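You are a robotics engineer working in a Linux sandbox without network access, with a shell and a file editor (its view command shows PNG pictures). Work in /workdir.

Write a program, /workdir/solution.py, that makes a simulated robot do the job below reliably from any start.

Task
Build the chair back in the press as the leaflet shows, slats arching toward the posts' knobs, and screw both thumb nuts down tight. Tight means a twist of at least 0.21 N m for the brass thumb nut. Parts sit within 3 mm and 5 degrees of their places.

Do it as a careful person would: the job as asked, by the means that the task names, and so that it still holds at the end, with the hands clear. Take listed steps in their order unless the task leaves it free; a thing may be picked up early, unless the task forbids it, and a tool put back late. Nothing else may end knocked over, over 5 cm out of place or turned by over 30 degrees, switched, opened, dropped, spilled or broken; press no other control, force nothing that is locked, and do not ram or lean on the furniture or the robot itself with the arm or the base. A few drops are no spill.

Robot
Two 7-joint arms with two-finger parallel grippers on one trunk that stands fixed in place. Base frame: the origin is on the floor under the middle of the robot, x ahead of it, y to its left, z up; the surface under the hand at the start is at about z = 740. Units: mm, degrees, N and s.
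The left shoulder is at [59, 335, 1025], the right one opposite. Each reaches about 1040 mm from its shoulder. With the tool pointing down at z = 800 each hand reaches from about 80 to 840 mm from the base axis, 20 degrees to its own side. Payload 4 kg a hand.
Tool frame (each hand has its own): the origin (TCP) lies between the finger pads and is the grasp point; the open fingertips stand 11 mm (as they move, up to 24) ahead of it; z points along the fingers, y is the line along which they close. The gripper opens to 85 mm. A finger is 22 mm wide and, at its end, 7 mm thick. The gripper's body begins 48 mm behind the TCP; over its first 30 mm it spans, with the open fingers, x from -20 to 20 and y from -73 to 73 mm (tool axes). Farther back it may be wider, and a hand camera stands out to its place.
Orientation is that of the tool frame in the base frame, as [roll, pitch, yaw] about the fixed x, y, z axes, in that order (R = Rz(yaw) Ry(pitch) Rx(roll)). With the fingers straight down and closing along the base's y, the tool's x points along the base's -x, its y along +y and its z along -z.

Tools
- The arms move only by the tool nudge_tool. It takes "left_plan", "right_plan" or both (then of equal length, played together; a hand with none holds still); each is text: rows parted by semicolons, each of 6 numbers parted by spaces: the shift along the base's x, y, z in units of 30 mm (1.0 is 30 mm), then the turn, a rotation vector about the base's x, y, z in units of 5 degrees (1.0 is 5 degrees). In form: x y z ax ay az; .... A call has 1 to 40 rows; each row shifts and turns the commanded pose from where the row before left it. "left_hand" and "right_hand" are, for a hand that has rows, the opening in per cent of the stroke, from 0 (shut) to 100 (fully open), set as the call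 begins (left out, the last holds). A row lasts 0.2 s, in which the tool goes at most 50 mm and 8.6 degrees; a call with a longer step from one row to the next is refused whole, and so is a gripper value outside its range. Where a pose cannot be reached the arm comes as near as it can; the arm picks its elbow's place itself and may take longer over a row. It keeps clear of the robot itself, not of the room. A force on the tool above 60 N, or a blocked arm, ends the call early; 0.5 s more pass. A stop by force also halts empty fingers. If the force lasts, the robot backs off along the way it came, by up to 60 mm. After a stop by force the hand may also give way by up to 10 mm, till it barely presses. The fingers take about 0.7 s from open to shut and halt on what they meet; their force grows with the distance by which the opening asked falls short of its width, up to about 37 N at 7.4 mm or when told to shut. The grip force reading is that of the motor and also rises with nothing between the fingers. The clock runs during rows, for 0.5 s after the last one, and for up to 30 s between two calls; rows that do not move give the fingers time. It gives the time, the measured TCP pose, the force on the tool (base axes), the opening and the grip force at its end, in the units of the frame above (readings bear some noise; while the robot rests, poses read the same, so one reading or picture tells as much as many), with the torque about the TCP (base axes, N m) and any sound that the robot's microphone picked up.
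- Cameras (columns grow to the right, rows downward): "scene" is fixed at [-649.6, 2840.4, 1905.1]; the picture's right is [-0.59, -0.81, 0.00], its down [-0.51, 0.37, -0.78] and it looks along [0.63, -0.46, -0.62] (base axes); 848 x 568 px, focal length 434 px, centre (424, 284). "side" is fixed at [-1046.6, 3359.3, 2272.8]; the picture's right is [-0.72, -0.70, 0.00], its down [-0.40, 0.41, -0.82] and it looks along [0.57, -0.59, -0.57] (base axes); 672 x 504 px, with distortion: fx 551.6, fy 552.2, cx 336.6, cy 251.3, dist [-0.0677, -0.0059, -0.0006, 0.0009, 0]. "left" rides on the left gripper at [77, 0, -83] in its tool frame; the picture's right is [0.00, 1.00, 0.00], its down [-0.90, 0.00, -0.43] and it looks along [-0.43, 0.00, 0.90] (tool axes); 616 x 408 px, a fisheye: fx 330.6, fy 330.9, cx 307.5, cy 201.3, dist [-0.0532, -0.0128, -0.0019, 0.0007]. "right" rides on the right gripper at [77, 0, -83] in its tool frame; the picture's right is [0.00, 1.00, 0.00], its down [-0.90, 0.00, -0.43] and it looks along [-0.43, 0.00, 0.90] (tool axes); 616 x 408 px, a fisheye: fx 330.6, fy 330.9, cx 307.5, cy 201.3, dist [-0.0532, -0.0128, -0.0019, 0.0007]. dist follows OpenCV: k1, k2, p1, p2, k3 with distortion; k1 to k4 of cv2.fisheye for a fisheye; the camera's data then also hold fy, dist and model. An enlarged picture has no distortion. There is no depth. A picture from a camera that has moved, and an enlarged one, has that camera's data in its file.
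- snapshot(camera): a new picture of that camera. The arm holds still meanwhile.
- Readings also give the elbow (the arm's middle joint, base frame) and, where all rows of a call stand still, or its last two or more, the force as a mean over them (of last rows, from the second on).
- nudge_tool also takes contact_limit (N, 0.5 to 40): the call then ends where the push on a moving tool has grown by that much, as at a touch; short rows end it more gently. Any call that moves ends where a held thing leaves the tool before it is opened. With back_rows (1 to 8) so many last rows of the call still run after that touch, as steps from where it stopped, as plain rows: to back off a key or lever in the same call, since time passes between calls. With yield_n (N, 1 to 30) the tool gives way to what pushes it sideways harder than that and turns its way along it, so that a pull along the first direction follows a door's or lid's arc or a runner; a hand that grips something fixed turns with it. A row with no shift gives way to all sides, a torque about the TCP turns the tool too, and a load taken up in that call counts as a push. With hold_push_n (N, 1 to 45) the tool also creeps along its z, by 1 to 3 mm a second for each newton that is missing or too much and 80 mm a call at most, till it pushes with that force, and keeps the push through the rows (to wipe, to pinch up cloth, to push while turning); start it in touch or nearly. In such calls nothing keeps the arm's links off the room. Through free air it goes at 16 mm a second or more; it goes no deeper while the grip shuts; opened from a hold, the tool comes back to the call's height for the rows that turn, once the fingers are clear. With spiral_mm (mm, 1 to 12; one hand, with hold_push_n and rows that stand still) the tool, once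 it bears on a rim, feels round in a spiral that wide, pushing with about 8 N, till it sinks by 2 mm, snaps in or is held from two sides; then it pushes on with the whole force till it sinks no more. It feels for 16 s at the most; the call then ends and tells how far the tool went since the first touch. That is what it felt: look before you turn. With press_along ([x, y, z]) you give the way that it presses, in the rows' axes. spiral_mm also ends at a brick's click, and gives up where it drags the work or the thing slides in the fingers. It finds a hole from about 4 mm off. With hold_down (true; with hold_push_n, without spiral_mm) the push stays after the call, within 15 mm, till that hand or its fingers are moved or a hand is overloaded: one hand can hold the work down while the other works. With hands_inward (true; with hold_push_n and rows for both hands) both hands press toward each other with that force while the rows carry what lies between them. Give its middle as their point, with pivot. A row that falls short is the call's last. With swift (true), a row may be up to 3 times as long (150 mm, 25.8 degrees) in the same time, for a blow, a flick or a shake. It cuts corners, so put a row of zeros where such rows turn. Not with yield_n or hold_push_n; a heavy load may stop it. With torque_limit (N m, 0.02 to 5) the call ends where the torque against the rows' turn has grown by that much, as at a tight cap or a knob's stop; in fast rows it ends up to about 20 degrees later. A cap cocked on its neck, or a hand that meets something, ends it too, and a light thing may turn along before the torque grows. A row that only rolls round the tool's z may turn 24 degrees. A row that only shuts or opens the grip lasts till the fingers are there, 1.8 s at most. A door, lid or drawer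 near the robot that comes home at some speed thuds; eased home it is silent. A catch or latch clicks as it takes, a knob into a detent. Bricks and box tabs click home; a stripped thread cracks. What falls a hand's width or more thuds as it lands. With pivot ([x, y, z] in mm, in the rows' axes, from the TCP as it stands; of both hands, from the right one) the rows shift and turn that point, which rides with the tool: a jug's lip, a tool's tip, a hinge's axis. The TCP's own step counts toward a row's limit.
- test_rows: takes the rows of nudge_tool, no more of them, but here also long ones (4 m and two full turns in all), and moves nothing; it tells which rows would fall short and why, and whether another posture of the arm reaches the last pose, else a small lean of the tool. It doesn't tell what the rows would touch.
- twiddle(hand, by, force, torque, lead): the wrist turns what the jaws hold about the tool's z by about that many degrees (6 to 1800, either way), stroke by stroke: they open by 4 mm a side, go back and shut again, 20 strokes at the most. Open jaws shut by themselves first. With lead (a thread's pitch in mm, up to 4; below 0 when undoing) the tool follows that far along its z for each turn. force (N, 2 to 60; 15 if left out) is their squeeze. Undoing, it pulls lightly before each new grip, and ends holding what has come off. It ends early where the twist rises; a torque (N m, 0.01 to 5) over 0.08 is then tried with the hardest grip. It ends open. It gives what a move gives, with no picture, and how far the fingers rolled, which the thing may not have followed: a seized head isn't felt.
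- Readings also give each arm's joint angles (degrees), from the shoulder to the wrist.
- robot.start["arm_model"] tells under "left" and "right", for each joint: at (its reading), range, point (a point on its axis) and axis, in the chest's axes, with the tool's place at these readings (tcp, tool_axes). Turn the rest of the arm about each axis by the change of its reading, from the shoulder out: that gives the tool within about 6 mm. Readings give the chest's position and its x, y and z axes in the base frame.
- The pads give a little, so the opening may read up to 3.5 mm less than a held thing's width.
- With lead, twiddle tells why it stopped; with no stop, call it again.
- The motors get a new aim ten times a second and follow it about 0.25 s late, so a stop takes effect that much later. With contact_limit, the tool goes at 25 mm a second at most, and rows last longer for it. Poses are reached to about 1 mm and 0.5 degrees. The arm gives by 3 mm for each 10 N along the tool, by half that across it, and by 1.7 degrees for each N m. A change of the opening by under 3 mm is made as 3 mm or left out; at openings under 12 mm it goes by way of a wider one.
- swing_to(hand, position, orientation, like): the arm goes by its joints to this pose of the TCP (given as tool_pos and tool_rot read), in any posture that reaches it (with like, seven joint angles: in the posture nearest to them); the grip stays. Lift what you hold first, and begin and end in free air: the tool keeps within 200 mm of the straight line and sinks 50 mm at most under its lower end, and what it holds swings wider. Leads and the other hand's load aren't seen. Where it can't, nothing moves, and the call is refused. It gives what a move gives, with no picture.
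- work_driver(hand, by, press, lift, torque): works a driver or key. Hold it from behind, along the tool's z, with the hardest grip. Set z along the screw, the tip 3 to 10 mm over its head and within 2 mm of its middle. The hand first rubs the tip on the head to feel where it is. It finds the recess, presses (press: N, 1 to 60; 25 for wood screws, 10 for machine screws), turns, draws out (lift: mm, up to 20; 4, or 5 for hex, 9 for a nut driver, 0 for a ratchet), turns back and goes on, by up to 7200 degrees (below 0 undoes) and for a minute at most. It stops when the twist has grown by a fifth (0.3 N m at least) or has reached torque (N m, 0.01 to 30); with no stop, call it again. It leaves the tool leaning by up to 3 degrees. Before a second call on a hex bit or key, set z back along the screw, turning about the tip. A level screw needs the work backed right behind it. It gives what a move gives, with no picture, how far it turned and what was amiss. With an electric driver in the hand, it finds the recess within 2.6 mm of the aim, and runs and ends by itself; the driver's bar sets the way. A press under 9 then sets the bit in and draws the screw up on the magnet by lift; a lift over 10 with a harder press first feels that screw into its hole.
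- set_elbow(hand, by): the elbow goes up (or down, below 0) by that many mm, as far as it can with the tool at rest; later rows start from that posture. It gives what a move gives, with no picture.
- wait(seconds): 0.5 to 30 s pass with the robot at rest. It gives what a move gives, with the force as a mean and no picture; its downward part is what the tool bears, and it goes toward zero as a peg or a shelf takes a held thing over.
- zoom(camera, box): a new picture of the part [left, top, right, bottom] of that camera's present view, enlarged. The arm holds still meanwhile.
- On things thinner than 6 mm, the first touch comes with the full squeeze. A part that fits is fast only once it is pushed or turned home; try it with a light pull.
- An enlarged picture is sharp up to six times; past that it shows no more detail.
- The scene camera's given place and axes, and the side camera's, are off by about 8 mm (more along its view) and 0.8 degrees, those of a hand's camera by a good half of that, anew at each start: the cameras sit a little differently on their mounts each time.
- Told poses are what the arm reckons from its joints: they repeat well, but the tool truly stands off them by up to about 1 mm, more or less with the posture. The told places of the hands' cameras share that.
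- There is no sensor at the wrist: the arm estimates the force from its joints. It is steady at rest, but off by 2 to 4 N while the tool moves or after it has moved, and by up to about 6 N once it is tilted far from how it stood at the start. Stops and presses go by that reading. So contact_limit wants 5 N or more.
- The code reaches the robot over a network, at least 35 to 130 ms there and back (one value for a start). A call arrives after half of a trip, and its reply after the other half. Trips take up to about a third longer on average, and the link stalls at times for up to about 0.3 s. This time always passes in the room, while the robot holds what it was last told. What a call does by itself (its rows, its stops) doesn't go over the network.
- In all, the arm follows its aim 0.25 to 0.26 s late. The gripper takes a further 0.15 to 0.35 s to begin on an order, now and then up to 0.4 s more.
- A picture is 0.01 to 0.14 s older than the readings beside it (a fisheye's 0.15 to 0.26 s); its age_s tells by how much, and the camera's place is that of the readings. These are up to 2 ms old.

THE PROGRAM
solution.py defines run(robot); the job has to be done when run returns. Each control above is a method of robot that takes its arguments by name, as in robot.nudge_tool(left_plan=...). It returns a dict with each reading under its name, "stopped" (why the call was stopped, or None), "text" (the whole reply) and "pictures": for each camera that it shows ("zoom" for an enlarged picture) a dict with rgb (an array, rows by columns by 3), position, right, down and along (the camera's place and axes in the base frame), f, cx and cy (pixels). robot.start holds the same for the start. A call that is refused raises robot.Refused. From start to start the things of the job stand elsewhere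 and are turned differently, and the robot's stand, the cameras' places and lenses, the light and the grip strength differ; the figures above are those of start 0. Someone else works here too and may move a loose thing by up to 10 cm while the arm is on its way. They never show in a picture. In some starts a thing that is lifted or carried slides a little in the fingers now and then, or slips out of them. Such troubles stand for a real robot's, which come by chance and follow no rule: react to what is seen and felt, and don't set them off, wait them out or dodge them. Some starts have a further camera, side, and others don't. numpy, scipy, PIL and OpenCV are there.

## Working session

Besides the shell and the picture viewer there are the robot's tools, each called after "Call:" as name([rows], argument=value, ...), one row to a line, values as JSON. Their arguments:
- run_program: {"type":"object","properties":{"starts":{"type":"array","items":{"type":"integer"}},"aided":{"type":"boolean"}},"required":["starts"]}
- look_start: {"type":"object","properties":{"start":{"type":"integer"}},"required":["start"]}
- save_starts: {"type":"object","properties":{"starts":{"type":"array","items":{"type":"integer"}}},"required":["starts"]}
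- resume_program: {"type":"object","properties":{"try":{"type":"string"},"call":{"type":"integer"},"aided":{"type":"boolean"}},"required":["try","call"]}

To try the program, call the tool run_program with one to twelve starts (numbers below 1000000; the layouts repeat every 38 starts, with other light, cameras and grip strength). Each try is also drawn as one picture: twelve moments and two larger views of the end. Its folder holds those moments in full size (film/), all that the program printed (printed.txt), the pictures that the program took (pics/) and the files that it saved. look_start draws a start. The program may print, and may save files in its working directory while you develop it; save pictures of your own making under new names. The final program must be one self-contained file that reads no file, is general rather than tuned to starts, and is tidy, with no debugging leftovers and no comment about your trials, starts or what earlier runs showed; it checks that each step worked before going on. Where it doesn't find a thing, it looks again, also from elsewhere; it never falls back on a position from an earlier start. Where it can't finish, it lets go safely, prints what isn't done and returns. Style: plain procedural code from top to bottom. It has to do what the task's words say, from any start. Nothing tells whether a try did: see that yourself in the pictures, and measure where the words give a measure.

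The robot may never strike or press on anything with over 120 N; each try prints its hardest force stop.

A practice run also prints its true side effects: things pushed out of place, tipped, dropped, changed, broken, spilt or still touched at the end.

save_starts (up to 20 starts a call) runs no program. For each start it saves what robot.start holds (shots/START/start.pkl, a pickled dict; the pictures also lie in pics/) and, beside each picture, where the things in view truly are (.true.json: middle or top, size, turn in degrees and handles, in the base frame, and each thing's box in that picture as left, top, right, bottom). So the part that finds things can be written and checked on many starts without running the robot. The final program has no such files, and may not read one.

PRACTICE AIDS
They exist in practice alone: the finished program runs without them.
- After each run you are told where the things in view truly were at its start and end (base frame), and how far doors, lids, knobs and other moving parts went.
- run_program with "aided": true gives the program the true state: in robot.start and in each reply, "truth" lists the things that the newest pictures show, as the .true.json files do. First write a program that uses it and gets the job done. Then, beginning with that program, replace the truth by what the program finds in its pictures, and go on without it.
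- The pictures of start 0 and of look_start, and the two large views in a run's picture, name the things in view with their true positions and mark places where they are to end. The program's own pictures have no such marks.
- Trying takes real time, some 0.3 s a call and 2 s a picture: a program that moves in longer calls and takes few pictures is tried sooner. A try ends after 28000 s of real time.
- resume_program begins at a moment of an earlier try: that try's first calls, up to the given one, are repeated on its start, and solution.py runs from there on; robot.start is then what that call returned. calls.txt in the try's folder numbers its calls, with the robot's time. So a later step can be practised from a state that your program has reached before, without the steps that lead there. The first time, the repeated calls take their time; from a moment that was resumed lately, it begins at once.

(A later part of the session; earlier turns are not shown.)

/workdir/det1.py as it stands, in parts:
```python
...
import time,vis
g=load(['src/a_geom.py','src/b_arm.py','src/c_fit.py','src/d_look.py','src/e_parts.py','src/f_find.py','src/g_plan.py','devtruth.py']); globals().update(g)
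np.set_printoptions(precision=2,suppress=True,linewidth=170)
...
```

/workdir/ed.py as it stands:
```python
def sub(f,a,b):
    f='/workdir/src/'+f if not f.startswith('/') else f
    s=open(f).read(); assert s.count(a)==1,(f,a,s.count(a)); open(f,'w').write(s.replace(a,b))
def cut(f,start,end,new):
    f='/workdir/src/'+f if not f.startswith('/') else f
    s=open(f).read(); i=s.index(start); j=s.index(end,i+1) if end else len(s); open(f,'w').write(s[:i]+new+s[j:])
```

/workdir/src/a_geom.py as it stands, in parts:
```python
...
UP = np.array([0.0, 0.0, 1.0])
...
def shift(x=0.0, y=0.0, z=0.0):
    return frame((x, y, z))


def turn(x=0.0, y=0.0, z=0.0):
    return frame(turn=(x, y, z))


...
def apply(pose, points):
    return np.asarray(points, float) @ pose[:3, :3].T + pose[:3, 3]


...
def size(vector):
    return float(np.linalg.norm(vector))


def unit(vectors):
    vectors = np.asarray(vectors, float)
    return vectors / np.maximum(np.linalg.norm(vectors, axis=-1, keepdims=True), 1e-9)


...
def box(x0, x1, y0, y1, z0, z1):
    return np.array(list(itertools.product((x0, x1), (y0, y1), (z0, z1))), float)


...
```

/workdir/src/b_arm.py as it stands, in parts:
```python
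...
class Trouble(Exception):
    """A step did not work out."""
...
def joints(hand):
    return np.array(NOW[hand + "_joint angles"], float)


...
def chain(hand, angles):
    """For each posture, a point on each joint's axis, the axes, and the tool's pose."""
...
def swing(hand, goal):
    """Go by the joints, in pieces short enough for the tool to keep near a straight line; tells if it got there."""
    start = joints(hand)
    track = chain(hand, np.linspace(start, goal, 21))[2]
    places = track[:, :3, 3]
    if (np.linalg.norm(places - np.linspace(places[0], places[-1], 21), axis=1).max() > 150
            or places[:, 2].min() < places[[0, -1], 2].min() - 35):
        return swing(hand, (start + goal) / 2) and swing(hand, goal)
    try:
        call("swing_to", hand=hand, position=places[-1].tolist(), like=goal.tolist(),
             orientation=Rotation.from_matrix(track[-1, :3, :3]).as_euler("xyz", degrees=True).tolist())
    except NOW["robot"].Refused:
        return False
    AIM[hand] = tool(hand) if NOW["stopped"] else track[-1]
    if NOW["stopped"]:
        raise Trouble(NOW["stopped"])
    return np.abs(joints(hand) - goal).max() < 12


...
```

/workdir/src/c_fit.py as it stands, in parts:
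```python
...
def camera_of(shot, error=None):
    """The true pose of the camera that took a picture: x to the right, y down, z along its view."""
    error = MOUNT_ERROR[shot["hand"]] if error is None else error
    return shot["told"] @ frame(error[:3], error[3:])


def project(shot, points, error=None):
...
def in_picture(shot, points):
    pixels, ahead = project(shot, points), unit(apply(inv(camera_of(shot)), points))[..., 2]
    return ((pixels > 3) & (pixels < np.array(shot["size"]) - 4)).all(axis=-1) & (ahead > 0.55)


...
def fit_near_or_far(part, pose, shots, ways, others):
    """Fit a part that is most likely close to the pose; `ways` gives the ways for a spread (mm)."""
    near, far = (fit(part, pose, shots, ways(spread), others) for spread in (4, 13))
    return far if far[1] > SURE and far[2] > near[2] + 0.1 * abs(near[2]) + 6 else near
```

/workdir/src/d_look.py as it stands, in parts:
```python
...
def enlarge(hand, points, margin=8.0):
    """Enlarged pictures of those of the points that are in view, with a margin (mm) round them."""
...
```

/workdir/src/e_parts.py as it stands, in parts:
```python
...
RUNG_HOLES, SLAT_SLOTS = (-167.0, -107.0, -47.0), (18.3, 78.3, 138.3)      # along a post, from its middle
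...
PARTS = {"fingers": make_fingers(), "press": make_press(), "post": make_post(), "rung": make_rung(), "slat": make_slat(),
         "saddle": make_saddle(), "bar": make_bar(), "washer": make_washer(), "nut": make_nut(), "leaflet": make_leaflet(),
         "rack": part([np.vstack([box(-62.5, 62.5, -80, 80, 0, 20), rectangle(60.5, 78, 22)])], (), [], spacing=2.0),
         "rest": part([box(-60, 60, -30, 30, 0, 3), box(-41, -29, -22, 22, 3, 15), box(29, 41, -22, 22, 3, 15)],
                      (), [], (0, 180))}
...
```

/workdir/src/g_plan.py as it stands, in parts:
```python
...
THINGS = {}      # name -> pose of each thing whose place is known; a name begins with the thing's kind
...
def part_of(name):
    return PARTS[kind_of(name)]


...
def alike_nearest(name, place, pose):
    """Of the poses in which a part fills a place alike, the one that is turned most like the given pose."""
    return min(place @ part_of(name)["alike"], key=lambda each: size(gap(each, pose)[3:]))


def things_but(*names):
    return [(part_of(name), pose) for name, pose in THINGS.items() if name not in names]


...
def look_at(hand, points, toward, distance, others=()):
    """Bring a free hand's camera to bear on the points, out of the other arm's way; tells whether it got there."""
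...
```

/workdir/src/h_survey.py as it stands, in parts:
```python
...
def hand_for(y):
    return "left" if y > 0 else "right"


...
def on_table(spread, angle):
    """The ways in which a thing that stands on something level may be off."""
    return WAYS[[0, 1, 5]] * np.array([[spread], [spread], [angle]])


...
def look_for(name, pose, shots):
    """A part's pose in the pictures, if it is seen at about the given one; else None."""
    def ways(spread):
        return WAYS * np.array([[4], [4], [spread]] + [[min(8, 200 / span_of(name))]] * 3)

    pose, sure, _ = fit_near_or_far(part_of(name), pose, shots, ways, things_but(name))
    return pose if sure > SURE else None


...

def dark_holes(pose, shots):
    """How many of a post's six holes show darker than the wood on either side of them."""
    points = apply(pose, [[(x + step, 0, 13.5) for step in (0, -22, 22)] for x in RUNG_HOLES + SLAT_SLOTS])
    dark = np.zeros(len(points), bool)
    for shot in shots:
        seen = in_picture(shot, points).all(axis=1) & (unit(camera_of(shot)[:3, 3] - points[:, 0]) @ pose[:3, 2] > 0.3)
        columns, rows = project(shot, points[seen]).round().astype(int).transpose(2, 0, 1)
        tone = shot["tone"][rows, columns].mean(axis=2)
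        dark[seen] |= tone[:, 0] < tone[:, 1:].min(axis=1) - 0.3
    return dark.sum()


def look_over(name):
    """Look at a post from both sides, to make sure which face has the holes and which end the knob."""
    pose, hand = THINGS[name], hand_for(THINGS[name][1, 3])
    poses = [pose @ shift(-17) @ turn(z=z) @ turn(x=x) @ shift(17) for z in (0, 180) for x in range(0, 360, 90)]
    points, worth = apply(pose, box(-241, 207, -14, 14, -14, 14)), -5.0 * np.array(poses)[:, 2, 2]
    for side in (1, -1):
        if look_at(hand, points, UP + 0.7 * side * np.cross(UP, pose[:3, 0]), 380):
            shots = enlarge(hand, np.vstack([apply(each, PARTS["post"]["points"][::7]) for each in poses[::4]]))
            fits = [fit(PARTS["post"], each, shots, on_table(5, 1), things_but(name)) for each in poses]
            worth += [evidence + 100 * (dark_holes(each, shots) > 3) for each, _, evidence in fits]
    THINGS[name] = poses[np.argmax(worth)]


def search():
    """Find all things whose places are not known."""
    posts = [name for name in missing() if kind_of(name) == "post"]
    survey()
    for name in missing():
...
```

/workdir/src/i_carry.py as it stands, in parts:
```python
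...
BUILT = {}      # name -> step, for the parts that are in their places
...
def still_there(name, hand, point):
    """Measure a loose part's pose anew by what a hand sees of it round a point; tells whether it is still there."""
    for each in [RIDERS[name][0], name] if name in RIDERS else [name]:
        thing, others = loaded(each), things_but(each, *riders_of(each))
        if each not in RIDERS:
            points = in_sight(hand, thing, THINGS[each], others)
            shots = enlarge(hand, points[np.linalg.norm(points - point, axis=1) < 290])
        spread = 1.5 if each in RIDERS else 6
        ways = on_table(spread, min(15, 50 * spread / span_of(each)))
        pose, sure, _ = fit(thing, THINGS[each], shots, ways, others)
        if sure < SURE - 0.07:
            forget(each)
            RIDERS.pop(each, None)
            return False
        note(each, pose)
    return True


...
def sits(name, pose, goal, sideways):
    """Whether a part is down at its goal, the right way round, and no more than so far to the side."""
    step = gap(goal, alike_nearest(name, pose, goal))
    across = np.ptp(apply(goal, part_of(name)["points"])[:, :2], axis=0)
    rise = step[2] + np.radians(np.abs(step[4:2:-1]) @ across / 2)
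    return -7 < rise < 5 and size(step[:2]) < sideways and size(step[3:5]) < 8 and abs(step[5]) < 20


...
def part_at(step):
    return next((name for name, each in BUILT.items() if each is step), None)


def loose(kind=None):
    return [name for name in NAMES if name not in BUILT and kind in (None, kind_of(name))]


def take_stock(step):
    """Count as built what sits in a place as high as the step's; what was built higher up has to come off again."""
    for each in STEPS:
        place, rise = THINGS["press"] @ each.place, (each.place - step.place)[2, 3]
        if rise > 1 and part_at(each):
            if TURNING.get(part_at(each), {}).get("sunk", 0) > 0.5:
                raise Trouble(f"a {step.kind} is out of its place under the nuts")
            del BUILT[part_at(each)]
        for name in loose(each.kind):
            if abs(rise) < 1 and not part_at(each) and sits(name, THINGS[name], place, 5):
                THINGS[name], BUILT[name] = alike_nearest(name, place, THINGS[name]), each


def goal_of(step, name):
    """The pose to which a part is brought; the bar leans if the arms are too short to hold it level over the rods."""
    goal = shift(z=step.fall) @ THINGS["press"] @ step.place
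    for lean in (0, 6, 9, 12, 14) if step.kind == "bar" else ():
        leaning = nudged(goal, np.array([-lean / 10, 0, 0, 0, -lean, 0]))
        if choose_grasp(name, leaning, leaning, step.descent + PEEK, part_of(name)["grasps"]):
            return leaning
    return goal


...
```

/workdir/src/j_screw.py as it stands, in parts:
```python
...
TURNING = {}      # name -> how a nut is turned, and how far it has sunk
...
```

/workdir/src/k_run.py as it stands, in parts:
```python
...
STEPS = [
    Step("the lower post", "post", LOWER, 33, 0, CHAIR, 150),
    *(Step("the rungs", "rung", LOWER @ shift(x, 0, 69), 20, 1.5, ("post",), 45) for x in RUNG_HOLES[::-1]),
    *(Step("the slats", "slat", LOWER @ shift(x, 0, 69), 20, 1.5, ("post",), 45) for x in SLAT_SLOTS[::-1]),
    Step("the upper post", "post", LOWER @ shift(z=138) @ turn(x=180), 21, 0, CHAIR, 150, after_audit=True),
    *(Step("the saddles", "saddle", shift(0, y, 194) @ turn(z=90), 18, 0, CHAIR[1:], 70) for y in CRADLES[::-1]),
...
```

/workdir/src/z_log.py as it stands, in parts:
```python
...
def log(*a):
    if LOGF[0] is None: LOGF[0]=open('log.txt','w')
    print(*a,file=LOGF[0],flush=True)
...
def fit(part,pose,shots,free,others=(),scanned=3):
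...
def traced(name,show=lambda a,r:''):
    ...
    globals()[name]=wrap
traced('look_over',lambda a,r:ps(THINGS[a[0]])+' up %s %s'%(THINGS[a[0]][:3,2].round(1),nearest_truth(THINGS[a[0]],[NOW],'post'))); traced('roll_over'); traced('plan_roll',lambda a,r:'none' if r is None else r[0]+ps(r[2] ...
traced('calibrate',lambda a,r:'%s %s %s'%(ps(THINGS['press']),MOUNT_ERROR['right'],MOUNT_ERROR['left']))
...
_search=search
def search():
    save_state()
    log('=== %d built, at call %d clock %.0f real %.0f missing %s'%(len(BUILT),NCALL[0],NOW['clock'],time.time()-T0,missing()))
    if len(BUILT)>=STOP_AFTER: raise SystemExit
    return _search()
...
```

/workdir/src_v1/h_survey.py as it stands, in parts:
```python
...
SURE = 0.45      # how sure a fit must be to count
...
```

View /workdir/v/a.png

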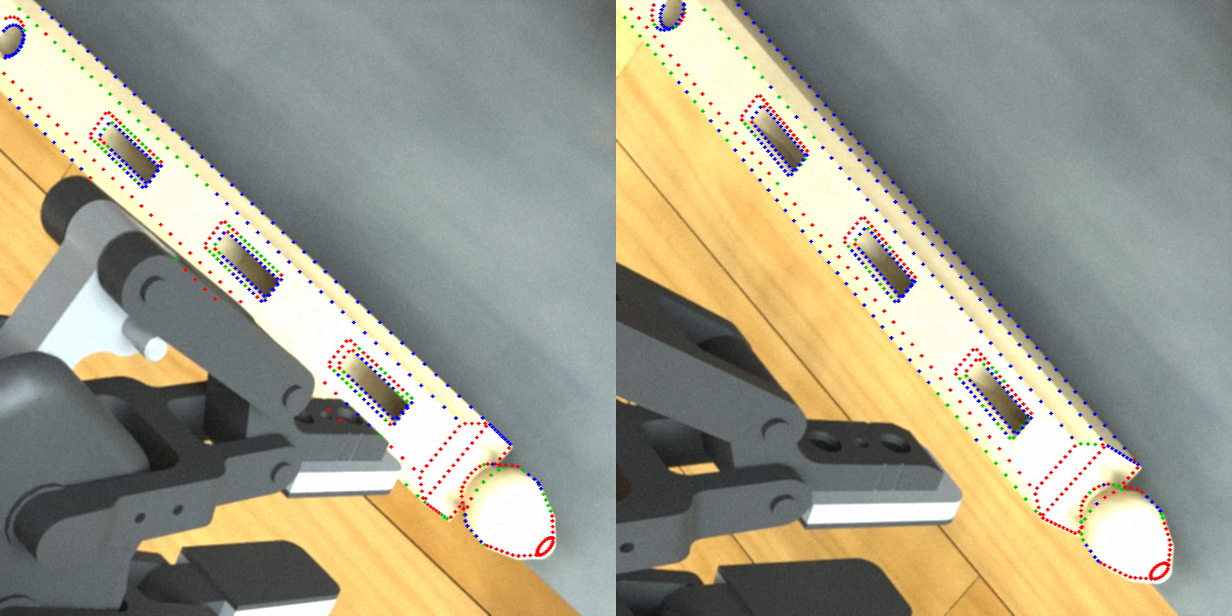

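```bash
cd /workdir && python3 - <<'E'
import re,glob,numpy as np,collections
rows=collections.defaultdict(list)
for f in sorted(glob.glob('runs/0[2-4]*/log.txt')):
    for l in open(f):
        m=re.search(r'fit\d+ (still_there|look_for) (\w+)[ \d]* ([lr]+) sure ([\d.]+) ev (-?\d+)',l)
        if not m or m[1]!='still_there': continue
        d=re.search(r' d\[([^]]*)\]',l)
        dist=np.linalg.norm([float(v) for v in d[1].split()][:2]) if d else -1
        rows[m[2]].append((float(m[4]),int(m[5]),round(dist,1)))
for k,v in rows.items():
    print(k,len(v),'low sure:',sorted(x for x in v if x[0]<0.42)[:30],'| far but sure:',[x for x in v if x[2]>4 and x[0]>=0.38])
E
```

```text
post 241 low sure: [(0.2, -49, np.float64(3.9)), (0.32, -20, np.float64(0.7)), (0.33, -17, np.float64(1.9)), (0.34, 77, np.float64(2.3)), (0.35, 53, np.float64(1.3)), (0.36, 45, np.float64(1.2)), (0.36, 268, np.float64(0.7)), (0.37, 68, np.float64(0.5)), (0.37, 68, np.float64(1.4)), (0.37, 72, np.float64(1.3)), (0.38, 73, np.float64(0.4)), (0.38, 207, np.float64(0.2)), (0.38, 237, np.float64(1.1)), (0.39, 45, np.float64(2.1)), (0.4, 57, np.float64(1.1)), (0.4, 101, np.float64(3.7)), (0.41, 274, np.float64(1.3))] | far but sure: [(0.69, 62, np.float64(4.2)), (0.64, 104, np.float64(4.5)), (0.67, 97, np.float64(4.9)), (0.78, 102, np.float64(5.4)), (0.59, 83, np.float64(5.3))]
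rack 293 low sure: [] | far but sure: [(0.61, 175, np.float64(4.7))]
rung 150 low sure: [(0.3, 46, np.float64(2.2)), (0.35, 28, np.float64(1.3)), (0.4, 48, np.float64(4.1))] | far but sure: [(0.4, 48, np.float64(4.1)), (0.58, 57, np.float64(4.5)), (0.74, 13, np.float64(4.2)), (0.73, 12, np.float64(4.3))]
slat 146 low sure: [(0.16, -16, np.float64(71.7)), (0.24, -10, np.float64(54.9))] | far but sure: [(0.58, 59, np.float64(5.1))]
saddle 96 low sure: [] | far but sure: []
bar 108 low sure: [(0.36, 111, np.float64(1.6)), (0.37, 118, np.float64(2.2)), (0.41, 136, np.float64(2.4))] | far but sure: [(0.65, 89, np.float64(4.1)), (0.75, 81, np.float64(4.2)), (0.63, 70, np.float64(7.0)), (0.67, 79, np.float64(6.8))]
rest 74 low sure: [(0.41, 38, np.float64(0.2))] | far but sure: []
washer 74 low sure: [] | far but sure: []
nut 79 low sure: [(0.08, -35, np.float64(19.6))] | far but sure: []
```

```bash
cd /workdir && python3 - <<'E'
from ed import *
sub('i_carry.py','''        pose, sure, _ = fit(thing, THINGS[each], shots, ways, others)
        if sure < SURE - 0.07:''','''        pose, sure, evidence = fit(thing, THINGS[each], shots, ways, others)
        if sure < SURE - 0.07 and evidence < 25:''')
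sub('b_arm.py','''    return np.abs(joints(hand) - goal).max() < 12
''','''    elbows = chain(hand, [joints(hand), goal])[0][:, 3]
    return size(elbows[1] - elbows[0]) < 50 and np.abs(joints(hand) - goal)[3:].max() < 12
''')
cut('h_survey.py','def dark_holes(','def search(','''def dark_holes(pose, shots):
    """How many of a post's six holes show darker than the wood on either side of them; too few count as none."""
    points = apply(pose, [[(x + step, 0, 13.5) for step in (0, -22, 22)] for x in RUNG_HOLES + SLAT_SLOTS])
    dark = np.zeros(len(points), bool)
    for shot in shots:
        view = unit(camera_of(shot)[:3, 3] - points[:, 0])
        seen = in_picture(shot, points).all(axis=1) & (view @ pose[:3, 2] > 0.3)
        columns, rows = project(shot, points[seen]).round().astype(int).transpose(2, 0, 1)
        tone = shot["tone"][rows, columns].mean(axis=2)
        dark[seen] |= tone[:, 0] < tone[:, 1:].min(axis=1) - 0.3
    return dark.sum() * (dark.sum() > 3)


def look_over(name):
    """Look at a post from both sides, to make sure which face has the holes and which end the knob.

    Where no holes are seen, they face down."""
    pose, hand = THINGS[name], hand_for(THINGS[name][1, 3])
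    poses = [pose @ shift(-17) @ turn(z=z) @ turn(x=x) @ shift(17) for z in (0, 180) for x in range(0, 360, 90)]
    points, worth = apply(pose, box(-241, 207, -14, 14, -14, 14)), np.zeros(len(poses))
    for side in (1, -1):
        if look_at(hand, points, UP + 0.7 * side * np.cross(UP, pose[:3, 0]), 380):
            shots = enlarge(hand, np.vstack([apply(each, PARTS["post"]["points"][::7]) for each in poses[::4]]))
            fits = [fit(PARTS["post"], each, shots, on_table(5, 1), things_but(name)) for each in poses]
            worth += [evidence + 40 * dark_holes(each, shots) - 30 * each[2, 2] for each, _, evidence in fits]
    THINGS[name] = poses[np.argmax(worth)]


''')
sub('z_log.py',"; traced('dark_holes',lambda a,r:str(r))","")
E
python3 mk.py; W=170 ./lg.sh 43 75 '=== 7 built' | grep -v look_over | head -60
```

```text
=== 7 built, at call 254 clock 383 real 690 missing []
 look_at left True cost 1.1
  fit129 look_for post 0 l sure 0.66 ev 125 moved [ 0.1  1.4  1.5 -0.2  0.7 -0. ] -> (703.0 4.4 783.5 y-90.2 t0.7) true post d[-0.   2.4  1.5] y-90.0 t0
  fit130 look_for post 0 l sure 0.66 ev 125 moved [ 0.1  1.4  1.6 -0.2  0.7 -0. ] -> (702.9 4.4 783.6 y-90.2 t0.7) true post d[-0.1  2.4  1.6] y-90.0 t0
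  fit131 look_for rung 2 l sure 0.61 ev 68 moved [-0.3  0.8  0.9  0.1  0.4 -0. ] -> (702.6 50.8 851.9 y-60.1 t0.4) true rung d[-0.4  1.8  0.9] y-134.0 t0
  fit132 look_for rung 2 l sure 0.62 ev 69 moved [-1.   0.9  1.8  0.1  0.1 -0. ] -> (702.0 50.9 852.8 y-60.1 t0.1) true rung d[-1.   1.9  1.8] y-134.0 t0
  fit133 look_for rung 1 l sure 0.74 ev 71 moved [-0.5  0.5  1.4  0.1  0.2  0.1] -> (702.6 110.5 852.4 y-45.0 t0.2) true rung d[-0.4  1.5  1.4] y-120.0 t0
  fit134 look_for rung 1 l sure 0.77 ev 75 moved [-1.5  0.4  2.9  0.1 -0.3  0.2] -> (701.6 110.4 853.9 y-45.0 t0.4) true rung d[-1.4  1.4  2.9] y-120.0 t0
  fit135 look_for rung 0 l sure 0.75 ev 74 moved [-0.7  0.5  1.3  0.   0.2 -0.2] -> (702.5 170.5 852.3 y-45.3 t0.2) true rung d[-0.5  1.5  1.3] y-135.0 t0
  fit136 look_for rung 0 l sure 0.77 ev 76 moved [-1.5  0.3  2.5  0.1 -0.2 -0.2] -> (701.6 170.3 853.5 y-45.3 t0.2) true rung d[-1.4  1.3  2.5] y-135.0 t0
  fit137 look_for slat 2 l sure 0.75 ev 76 moved [1.2 1.2 0.3 0.1 0.  0. ] -> (703.7 -134.1 851.3 y-90.1 t0.1) true slat d[0.7 1.6 0.3] y-90.0 t0
  fit138 look_for slat 2 l sure 0.76 ev 77 moved [ 1.   1.3  0.5  0.1 -0.1 -0. ] -> (703.5 -134.0 851.5 y-90.1 t0.1) true slat d[0.5 1.7 0.5] y-90.0 t0
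  fit139 look_for slat 1 l sure 0.79 ev 79 moved [ 0.4  1.2  0.8 -0.  -0.1 -0.4] -> (703.0 -74.1 851.8 y-90.6 t0.1) true slat d[-0.   1.6  0.8] y-90.0 t0
  fit140 look_for slat 1 l sure 0.79 ev 79 moved [ 0.   1.4  1.2 -0.1 -0.2 -0.4] -> (702.7 -73.9 852.2 y-90.5 t0.2) true slat d[-0.4  1.8  1.2] y-90.0 t0
  fit141 look_for slat 0 l sure 0.75 ev 74 moved [0.6 1.3 0.4 0.2 0.4 0.5] -> (703.4 -14.0 851.4 y-89.7 t0.5) true slat d[0.4 1.7 0.3] y-90.0 t0
  fit142 look_for slat 0 l sure 0.76 ev 75 moved [0.3 1.4 0.7 0.2 0.3 0.5] -> (703.1 -13.9 851.7 y-89.7 t0.4) true slat d[0.2 1.8 0.6] y-90.0 t0
 audit 
 sits post 1 False [-189.7  -44.1 -166.     0.    -0.    -0.5]
 choose_grasp post 1 left cost 4.9 w28/44/44 pick (513.3 -23.3 765.9 y-90.6 t40.0) place (702.9 20.8 931.9 y-90.1 t40.0)
 look_at right True cost 0.1
  fit143 still_there post 1 r sure 0.77 ev 113 moved [ 1.6 -0.7  0.   0.   0.   0. ] -> (514.7 -41.8 754.0 y-90.6 t180.0) true post d[ 1.7 -1.8  0. ] y-90.0 t180
  fit144 still_there post 1 ll sure 0.50 ev 82 moved [-0.6  0.   0.  -0.   0.   0.1] -> (514.1 -41.8 754.0 y-90.5 t180.0) true post d[ 1.1 -1.8  0. ] y-90.0 t180
 look_at right True cost 0.4
  fit145 bearings  ll sure 0.65 ev 179 moved [ 0.3  0.2  0.1  0.   0.  -0. ] -> (703.1 3.2 906.1 y-0.0 t0.0) 
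  fit146 bearings  r sure 0.66 ev 199 moved [ 1.1 -0.4  0.7  0.   0.   0.1] -> (704.3 -188.9 909.3 y0.1 t0.0) 
  fit147 measure_hold post 1 llr sure 0.69 ev 121 moved [ 0.   0.9 -0.2  0.3 -0.   0.1] -> (671.2 3.7 965.7 y-89.9 t179.9) true post d[ 0.2 -0.3  0.7] y-90.0 t180
  fit148 measure_hold post 1 llr sure 0.69 ev 121 moved [ 0.   0.9 -0.2  0.3 -0.   0.1] -> (671.2 3.8 965.7 y-89.9 t179.9) true post d[ 0.2 -0.2  0.7] y-90.0 t180
  fit149 measure_hold post 1 llr sure 0.58 ev 125 moved [ 0.   0.2  0.1  0.   0.  -0. ] -> (703.0 3.8 920.4 y-90.5 t179.9) true post d[-0.  -0.2  0.4] y-90.0 t180
  fit150 measure_hold post 1 llr sure 0.58 ev 125 moved [ 0.   0.2  0.1  0.   0.  -0. ] -> (703.0 3.9 920.4 y-90.5 t179.9) true post d[-0.  -0.1  0.4] y-90.0 t180
 goes_in True
  fit151 look_for post 1 llr sure 0.44 ev 142 moved [-0.1 -0.4  0.3  0.2  0.1 -0.2] -> (703.0 2.8 920.4 y-90.4 t179.8) true post d[-0.  -0.2  0.4] y-90.0 t180
  fit152 look_for post 1 llr sure 0.44 ev 142 moved [-0.1 -0.4  0.3  0.2  0.1 -0.2] -> (703.0 2.8 920.4 y-90.4 t179.8) true post d[-0.  -0.2  0.4] y-90.0 t180
=== 7 built, at call 298 clock 439 real 792 missing ['post 1']
 look_at left True cost 0.0
 look_at right True cost 0.0
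  fit153 look_round post 1 lr sure 0.49 ev 77 moved [ 1.1 -1.3  0.4  0.  -3.8 -0.2] -> (704.0 1.7 920.4 y-90.3 t176.2) true post d[ 1.  -1.3  0.4] y-90.0 t180
  fit154 look_round post 1 lr sure 0.49 ev 76 moved [ 0.9 -1.6  0.6  1.1 -3.8 -0.2] -> (703.8 1.4 920.6 y-90.4 t176.2) true post d[ 0.8 -1.6  0.6] y-90.0 t180
  fit155 look_round post 1 lr sure 0.43 ev 53 moved [-3.  -3.8  5.2  0.3 12.5  0.2] -> (699.8 -0.8 925.2 y-90.0 t177.2) true post d[-3.2 -3.8  5.2] y-90.0 t180
  fit156 look_round post 1 lr sure 0.45 ev 52 moved [ 0.5 -1.7  1.2  0.1  5.5 -0.1] -> (703.4 1.3 921.2 y-90.3 t159.2) true post d[ 0.4 -1.7  1.2] y-90.0 t180
  fit157 look_round post 1 lr sure 0.49 ev 78 moved [ 1.3 -1.   0.2 -1.1 -3.8 -0.2] -> (704.1 2.0 920.2 y-90.3 t176.1) true post d[ 1.1 -1.   0.2] y-90.0 t180
  fit158 look_round post 1 lr sure 0.50 ev 68 moved [ 1.2 -2.5  0.3  0.7 11.3 -0.7] -> (704.0 0.5 920.3 y-90.8 t176.0) true post d[ 1.  -2.5  0.3] y-90.0 t180
  fit159 look_round post 1 lr sure 0.43 ev 63 moved [ -2.4  -5.2   4.2   0.4 -14.8  -0.4] -> (700.4 -2.2 924.2 y-90.7 t179.1) true post d[-2.6 -5.2  4.2] y-90.0 t180
  fit160 look_round post 1 lr sure 0.20 ev -59 moved [ -8.9  -3.  -10.3  -0.1   5.    0.5] -> (693.9 0.0 909.7 y-89.5 t169.7) true post d[ -9.1  -3.  -10.3] y-90.0 t180
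  fit161 look_round post 1 lr sure 0.43 ev 48 moved [ 0.5 -0.9  1.3 -0.7  5.4  0.4] -> (703.3 2.2 921.3 y-90.0 t159.4) true post d[ 0.3 -0.8  1.3] y-90.0 t180
  fit162 look_round post 1 lr sure 0.25 ev -45 moved [ 0.4 -2.  -3.8  0.3  0.1 -0.3] -> (703.2 1.0 916.2 y-90.4 t177.8) true post d[ 0.2 -2.  -3.8] y-90.0 t180
  fit163 look_round post 1 lr sure 0.24 ev -59 moved [ 3.1 -1.1 -7.3 -0.3  2.   0.4] -> (705.9 1.9 912.7 y-89.8 t177.0) true post d[ 2.9 -1.1 -7.3] y-90.0 t180
  fit164 look_round post 1 lr sure 0.22 ev -57 moved [ 1.  -4.7  1.   0.4  3.2 -0.1] -> (703.8 -1.7 921.0 y-90.4 t167.8) true post d[ 0.8 -4.7  1. ] y-90.0 t180
  fit165 look_round post 1 lr sure 0.22 ev -54 moved [-3.8 -4.5  5.2  0.4 -0.7 -0.1] -> (699.0 -1.5 925.2 y-89.9 t165.3) true post d[-4.  -4.5  5.2] y-90.0 t180
  fit166 look_round post 1 lr sure 0.40 ev 38 moved [-2.  -1.   4.4 -1.2 11.1  0.9] -> (700.8 2.0 924.4 y-89.2 t175.6) true post d[-2.2 -1.   4.4] y-90.0 t180
  fit167 look_round post 1 lr sure 0.21 ev -73 moved [-0.6  1.2 -3.1 -0.4  0.4  0.1] -> (702.2 4.2 916.9 y-90.4 t164.2) true post d[-0.8  1.2 -3.1] y-90.0 t180
  fit168 look_round post 1 lr sure 0.19 ev -70 moved [ 0.4 -2.2 -7.9  0.2  1.  -0.3] -> (703.3 0.8 912.1 y-90.4 t176.3) true post d[ 0.3 -2.2 -7.9] y-90.0 t180
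  fit169 look_round post 1 lr sure 0.18 ev -84 moved [ -5.5  -0.  -12.7  -0.1  -0.2   0. ] -> (697.4 3.0 907.3 y-90.1 t176.3) true post d[ -5.6  -0.  -12.7] y-90.0 t180
  fit170 look_round post 1 lr sure 0.19 ev -73 moved [-0.4 -5.9 -0.1  0.1  1.7 -0.1] -> (702.5 -2.9 919.9 y-90.6 t165.9) true post d[-0.5 -5.9 -0.1] y-90.0 t180
  fit171 look_round post 1 lr sure 0.18 ev -75 moved [ -0.8  -1.3 -10.8   0.   -3.8   0.1] -> (702.0 1.7 909.2 y-89.8 t167.9) true post d[ -1.   -1.3 -10.8] y-90.0 t180
  fit172 look_round post 1 lr sure 0.19 ev -85 moved [ -7.4   1.  -14.8  -0.1  -1.7  -0.1] -> (695.5 4.0 905.2 y-89.6 t162.6) true post d[ -7.5   1.  -14.8] y-90.0 t180
  fit173 look_round post 1 lr sure 0.20 ev -76 moved [-7.   5.5 -5.3  0.  -3.8 -0.2] -> (695.8 8.5 914.7 y-90.6 t167.9) true post d[-7.2  5.5 -5.3] y-90.0 t180
  fit174 look_round post 1 lr sure 0.20 ev -64 moved [  0.2  -2.5 -12.8  -0.2   0.1  -0.2] -> (703.1 0.5 907.2 y-90.3 t174.8) true post d[  0.1  -2.5 -12.8] y-90.0 t180
  fit175 look_round post 1 lr sure 0.18 ev -85 moved [ -7.6   2.2 -15.    0.2  -0.8  -0.2] -> (695.3 5.2 905.0 y-90.2 t174.7) true post d[ -7.7   2.2 -15. ] y-90.0 t180
  fit176 look_round post 1 lr sure 0.15 ev -98 moved [ -4.1  -2.4 -14.1  -0.   -0.9  -0.1] -> (698.7 0.6 905.9 y-90.9 t163.0) true post d[ -4.3  -2.4 -14.1] y-90.0 t180
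  fit177 look_round post 1 lr sure 0.18 ev -75 moved [  0.3  -4.6 -11.4  -0.1  -2.7  -0. ] -> (703.1 -1.6 908.6 y-89.7 t166.4) true post d[  0.1  -4.6 -11.4] y-90.0 t180
```

```bash
cd /workdir && python3 - <<'E'
from ed import *
sub('h_survey.py','''    pose, sure, _ = fit_near_or_far(part_of(name), pose, shots, ways, things_but(name))
    return pose if sure > SURE else None''','''    pose, sure, evidence = fit_near_or_far(part_of(name), pose, shots, ways, things_but(name))
    return pose if sure > SURE - 0.1 * (evidence > 80) else None''')
cut('i_carry.py','def take_stock(','def goal_of(','''def take_stock(step):
    """Count as built what sits in a place as high as the step's; if that stays empty, what is higher has to come off."""
    for each in STEPS:
        place, rise = THINGS["press"] @ each.place, (each.place - step.place)[2, 3]
        for name in loose(each.kind):
            if abs(rise) < 1 and not part_at(each) and sits(name, THINGS[name], place, 5):
                THINGS[name], BUILT[name] = alike_nearest(name, place, THINGS[name]), each
    if not part_at(step):
        higher = [name for name, each in BUILT.items() if (each.place - step.place)[2, 3] > 1]
        if any(TURNING[name]["sunk"] > 0.5 for name in higher if name in TURNING):
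            raise Trouble(f"a {step.kind} is out of its place under the nuts")
        for name in higher:
            del BUILT[name]


''')
E
python3 mk.py; timeout 500 python3 dry.py 0 2>&1 | tail -3
```

```text
0 px604 py11 OK cpu 52 clock 821 sw 98 short 0 pol2 rul1 rul1 rul1 sll4 sll2 sll1 pol2 sar3 sar3 bal2 wal4 war1 nul3 l0/60/180 nur2 r0/90/180 
```

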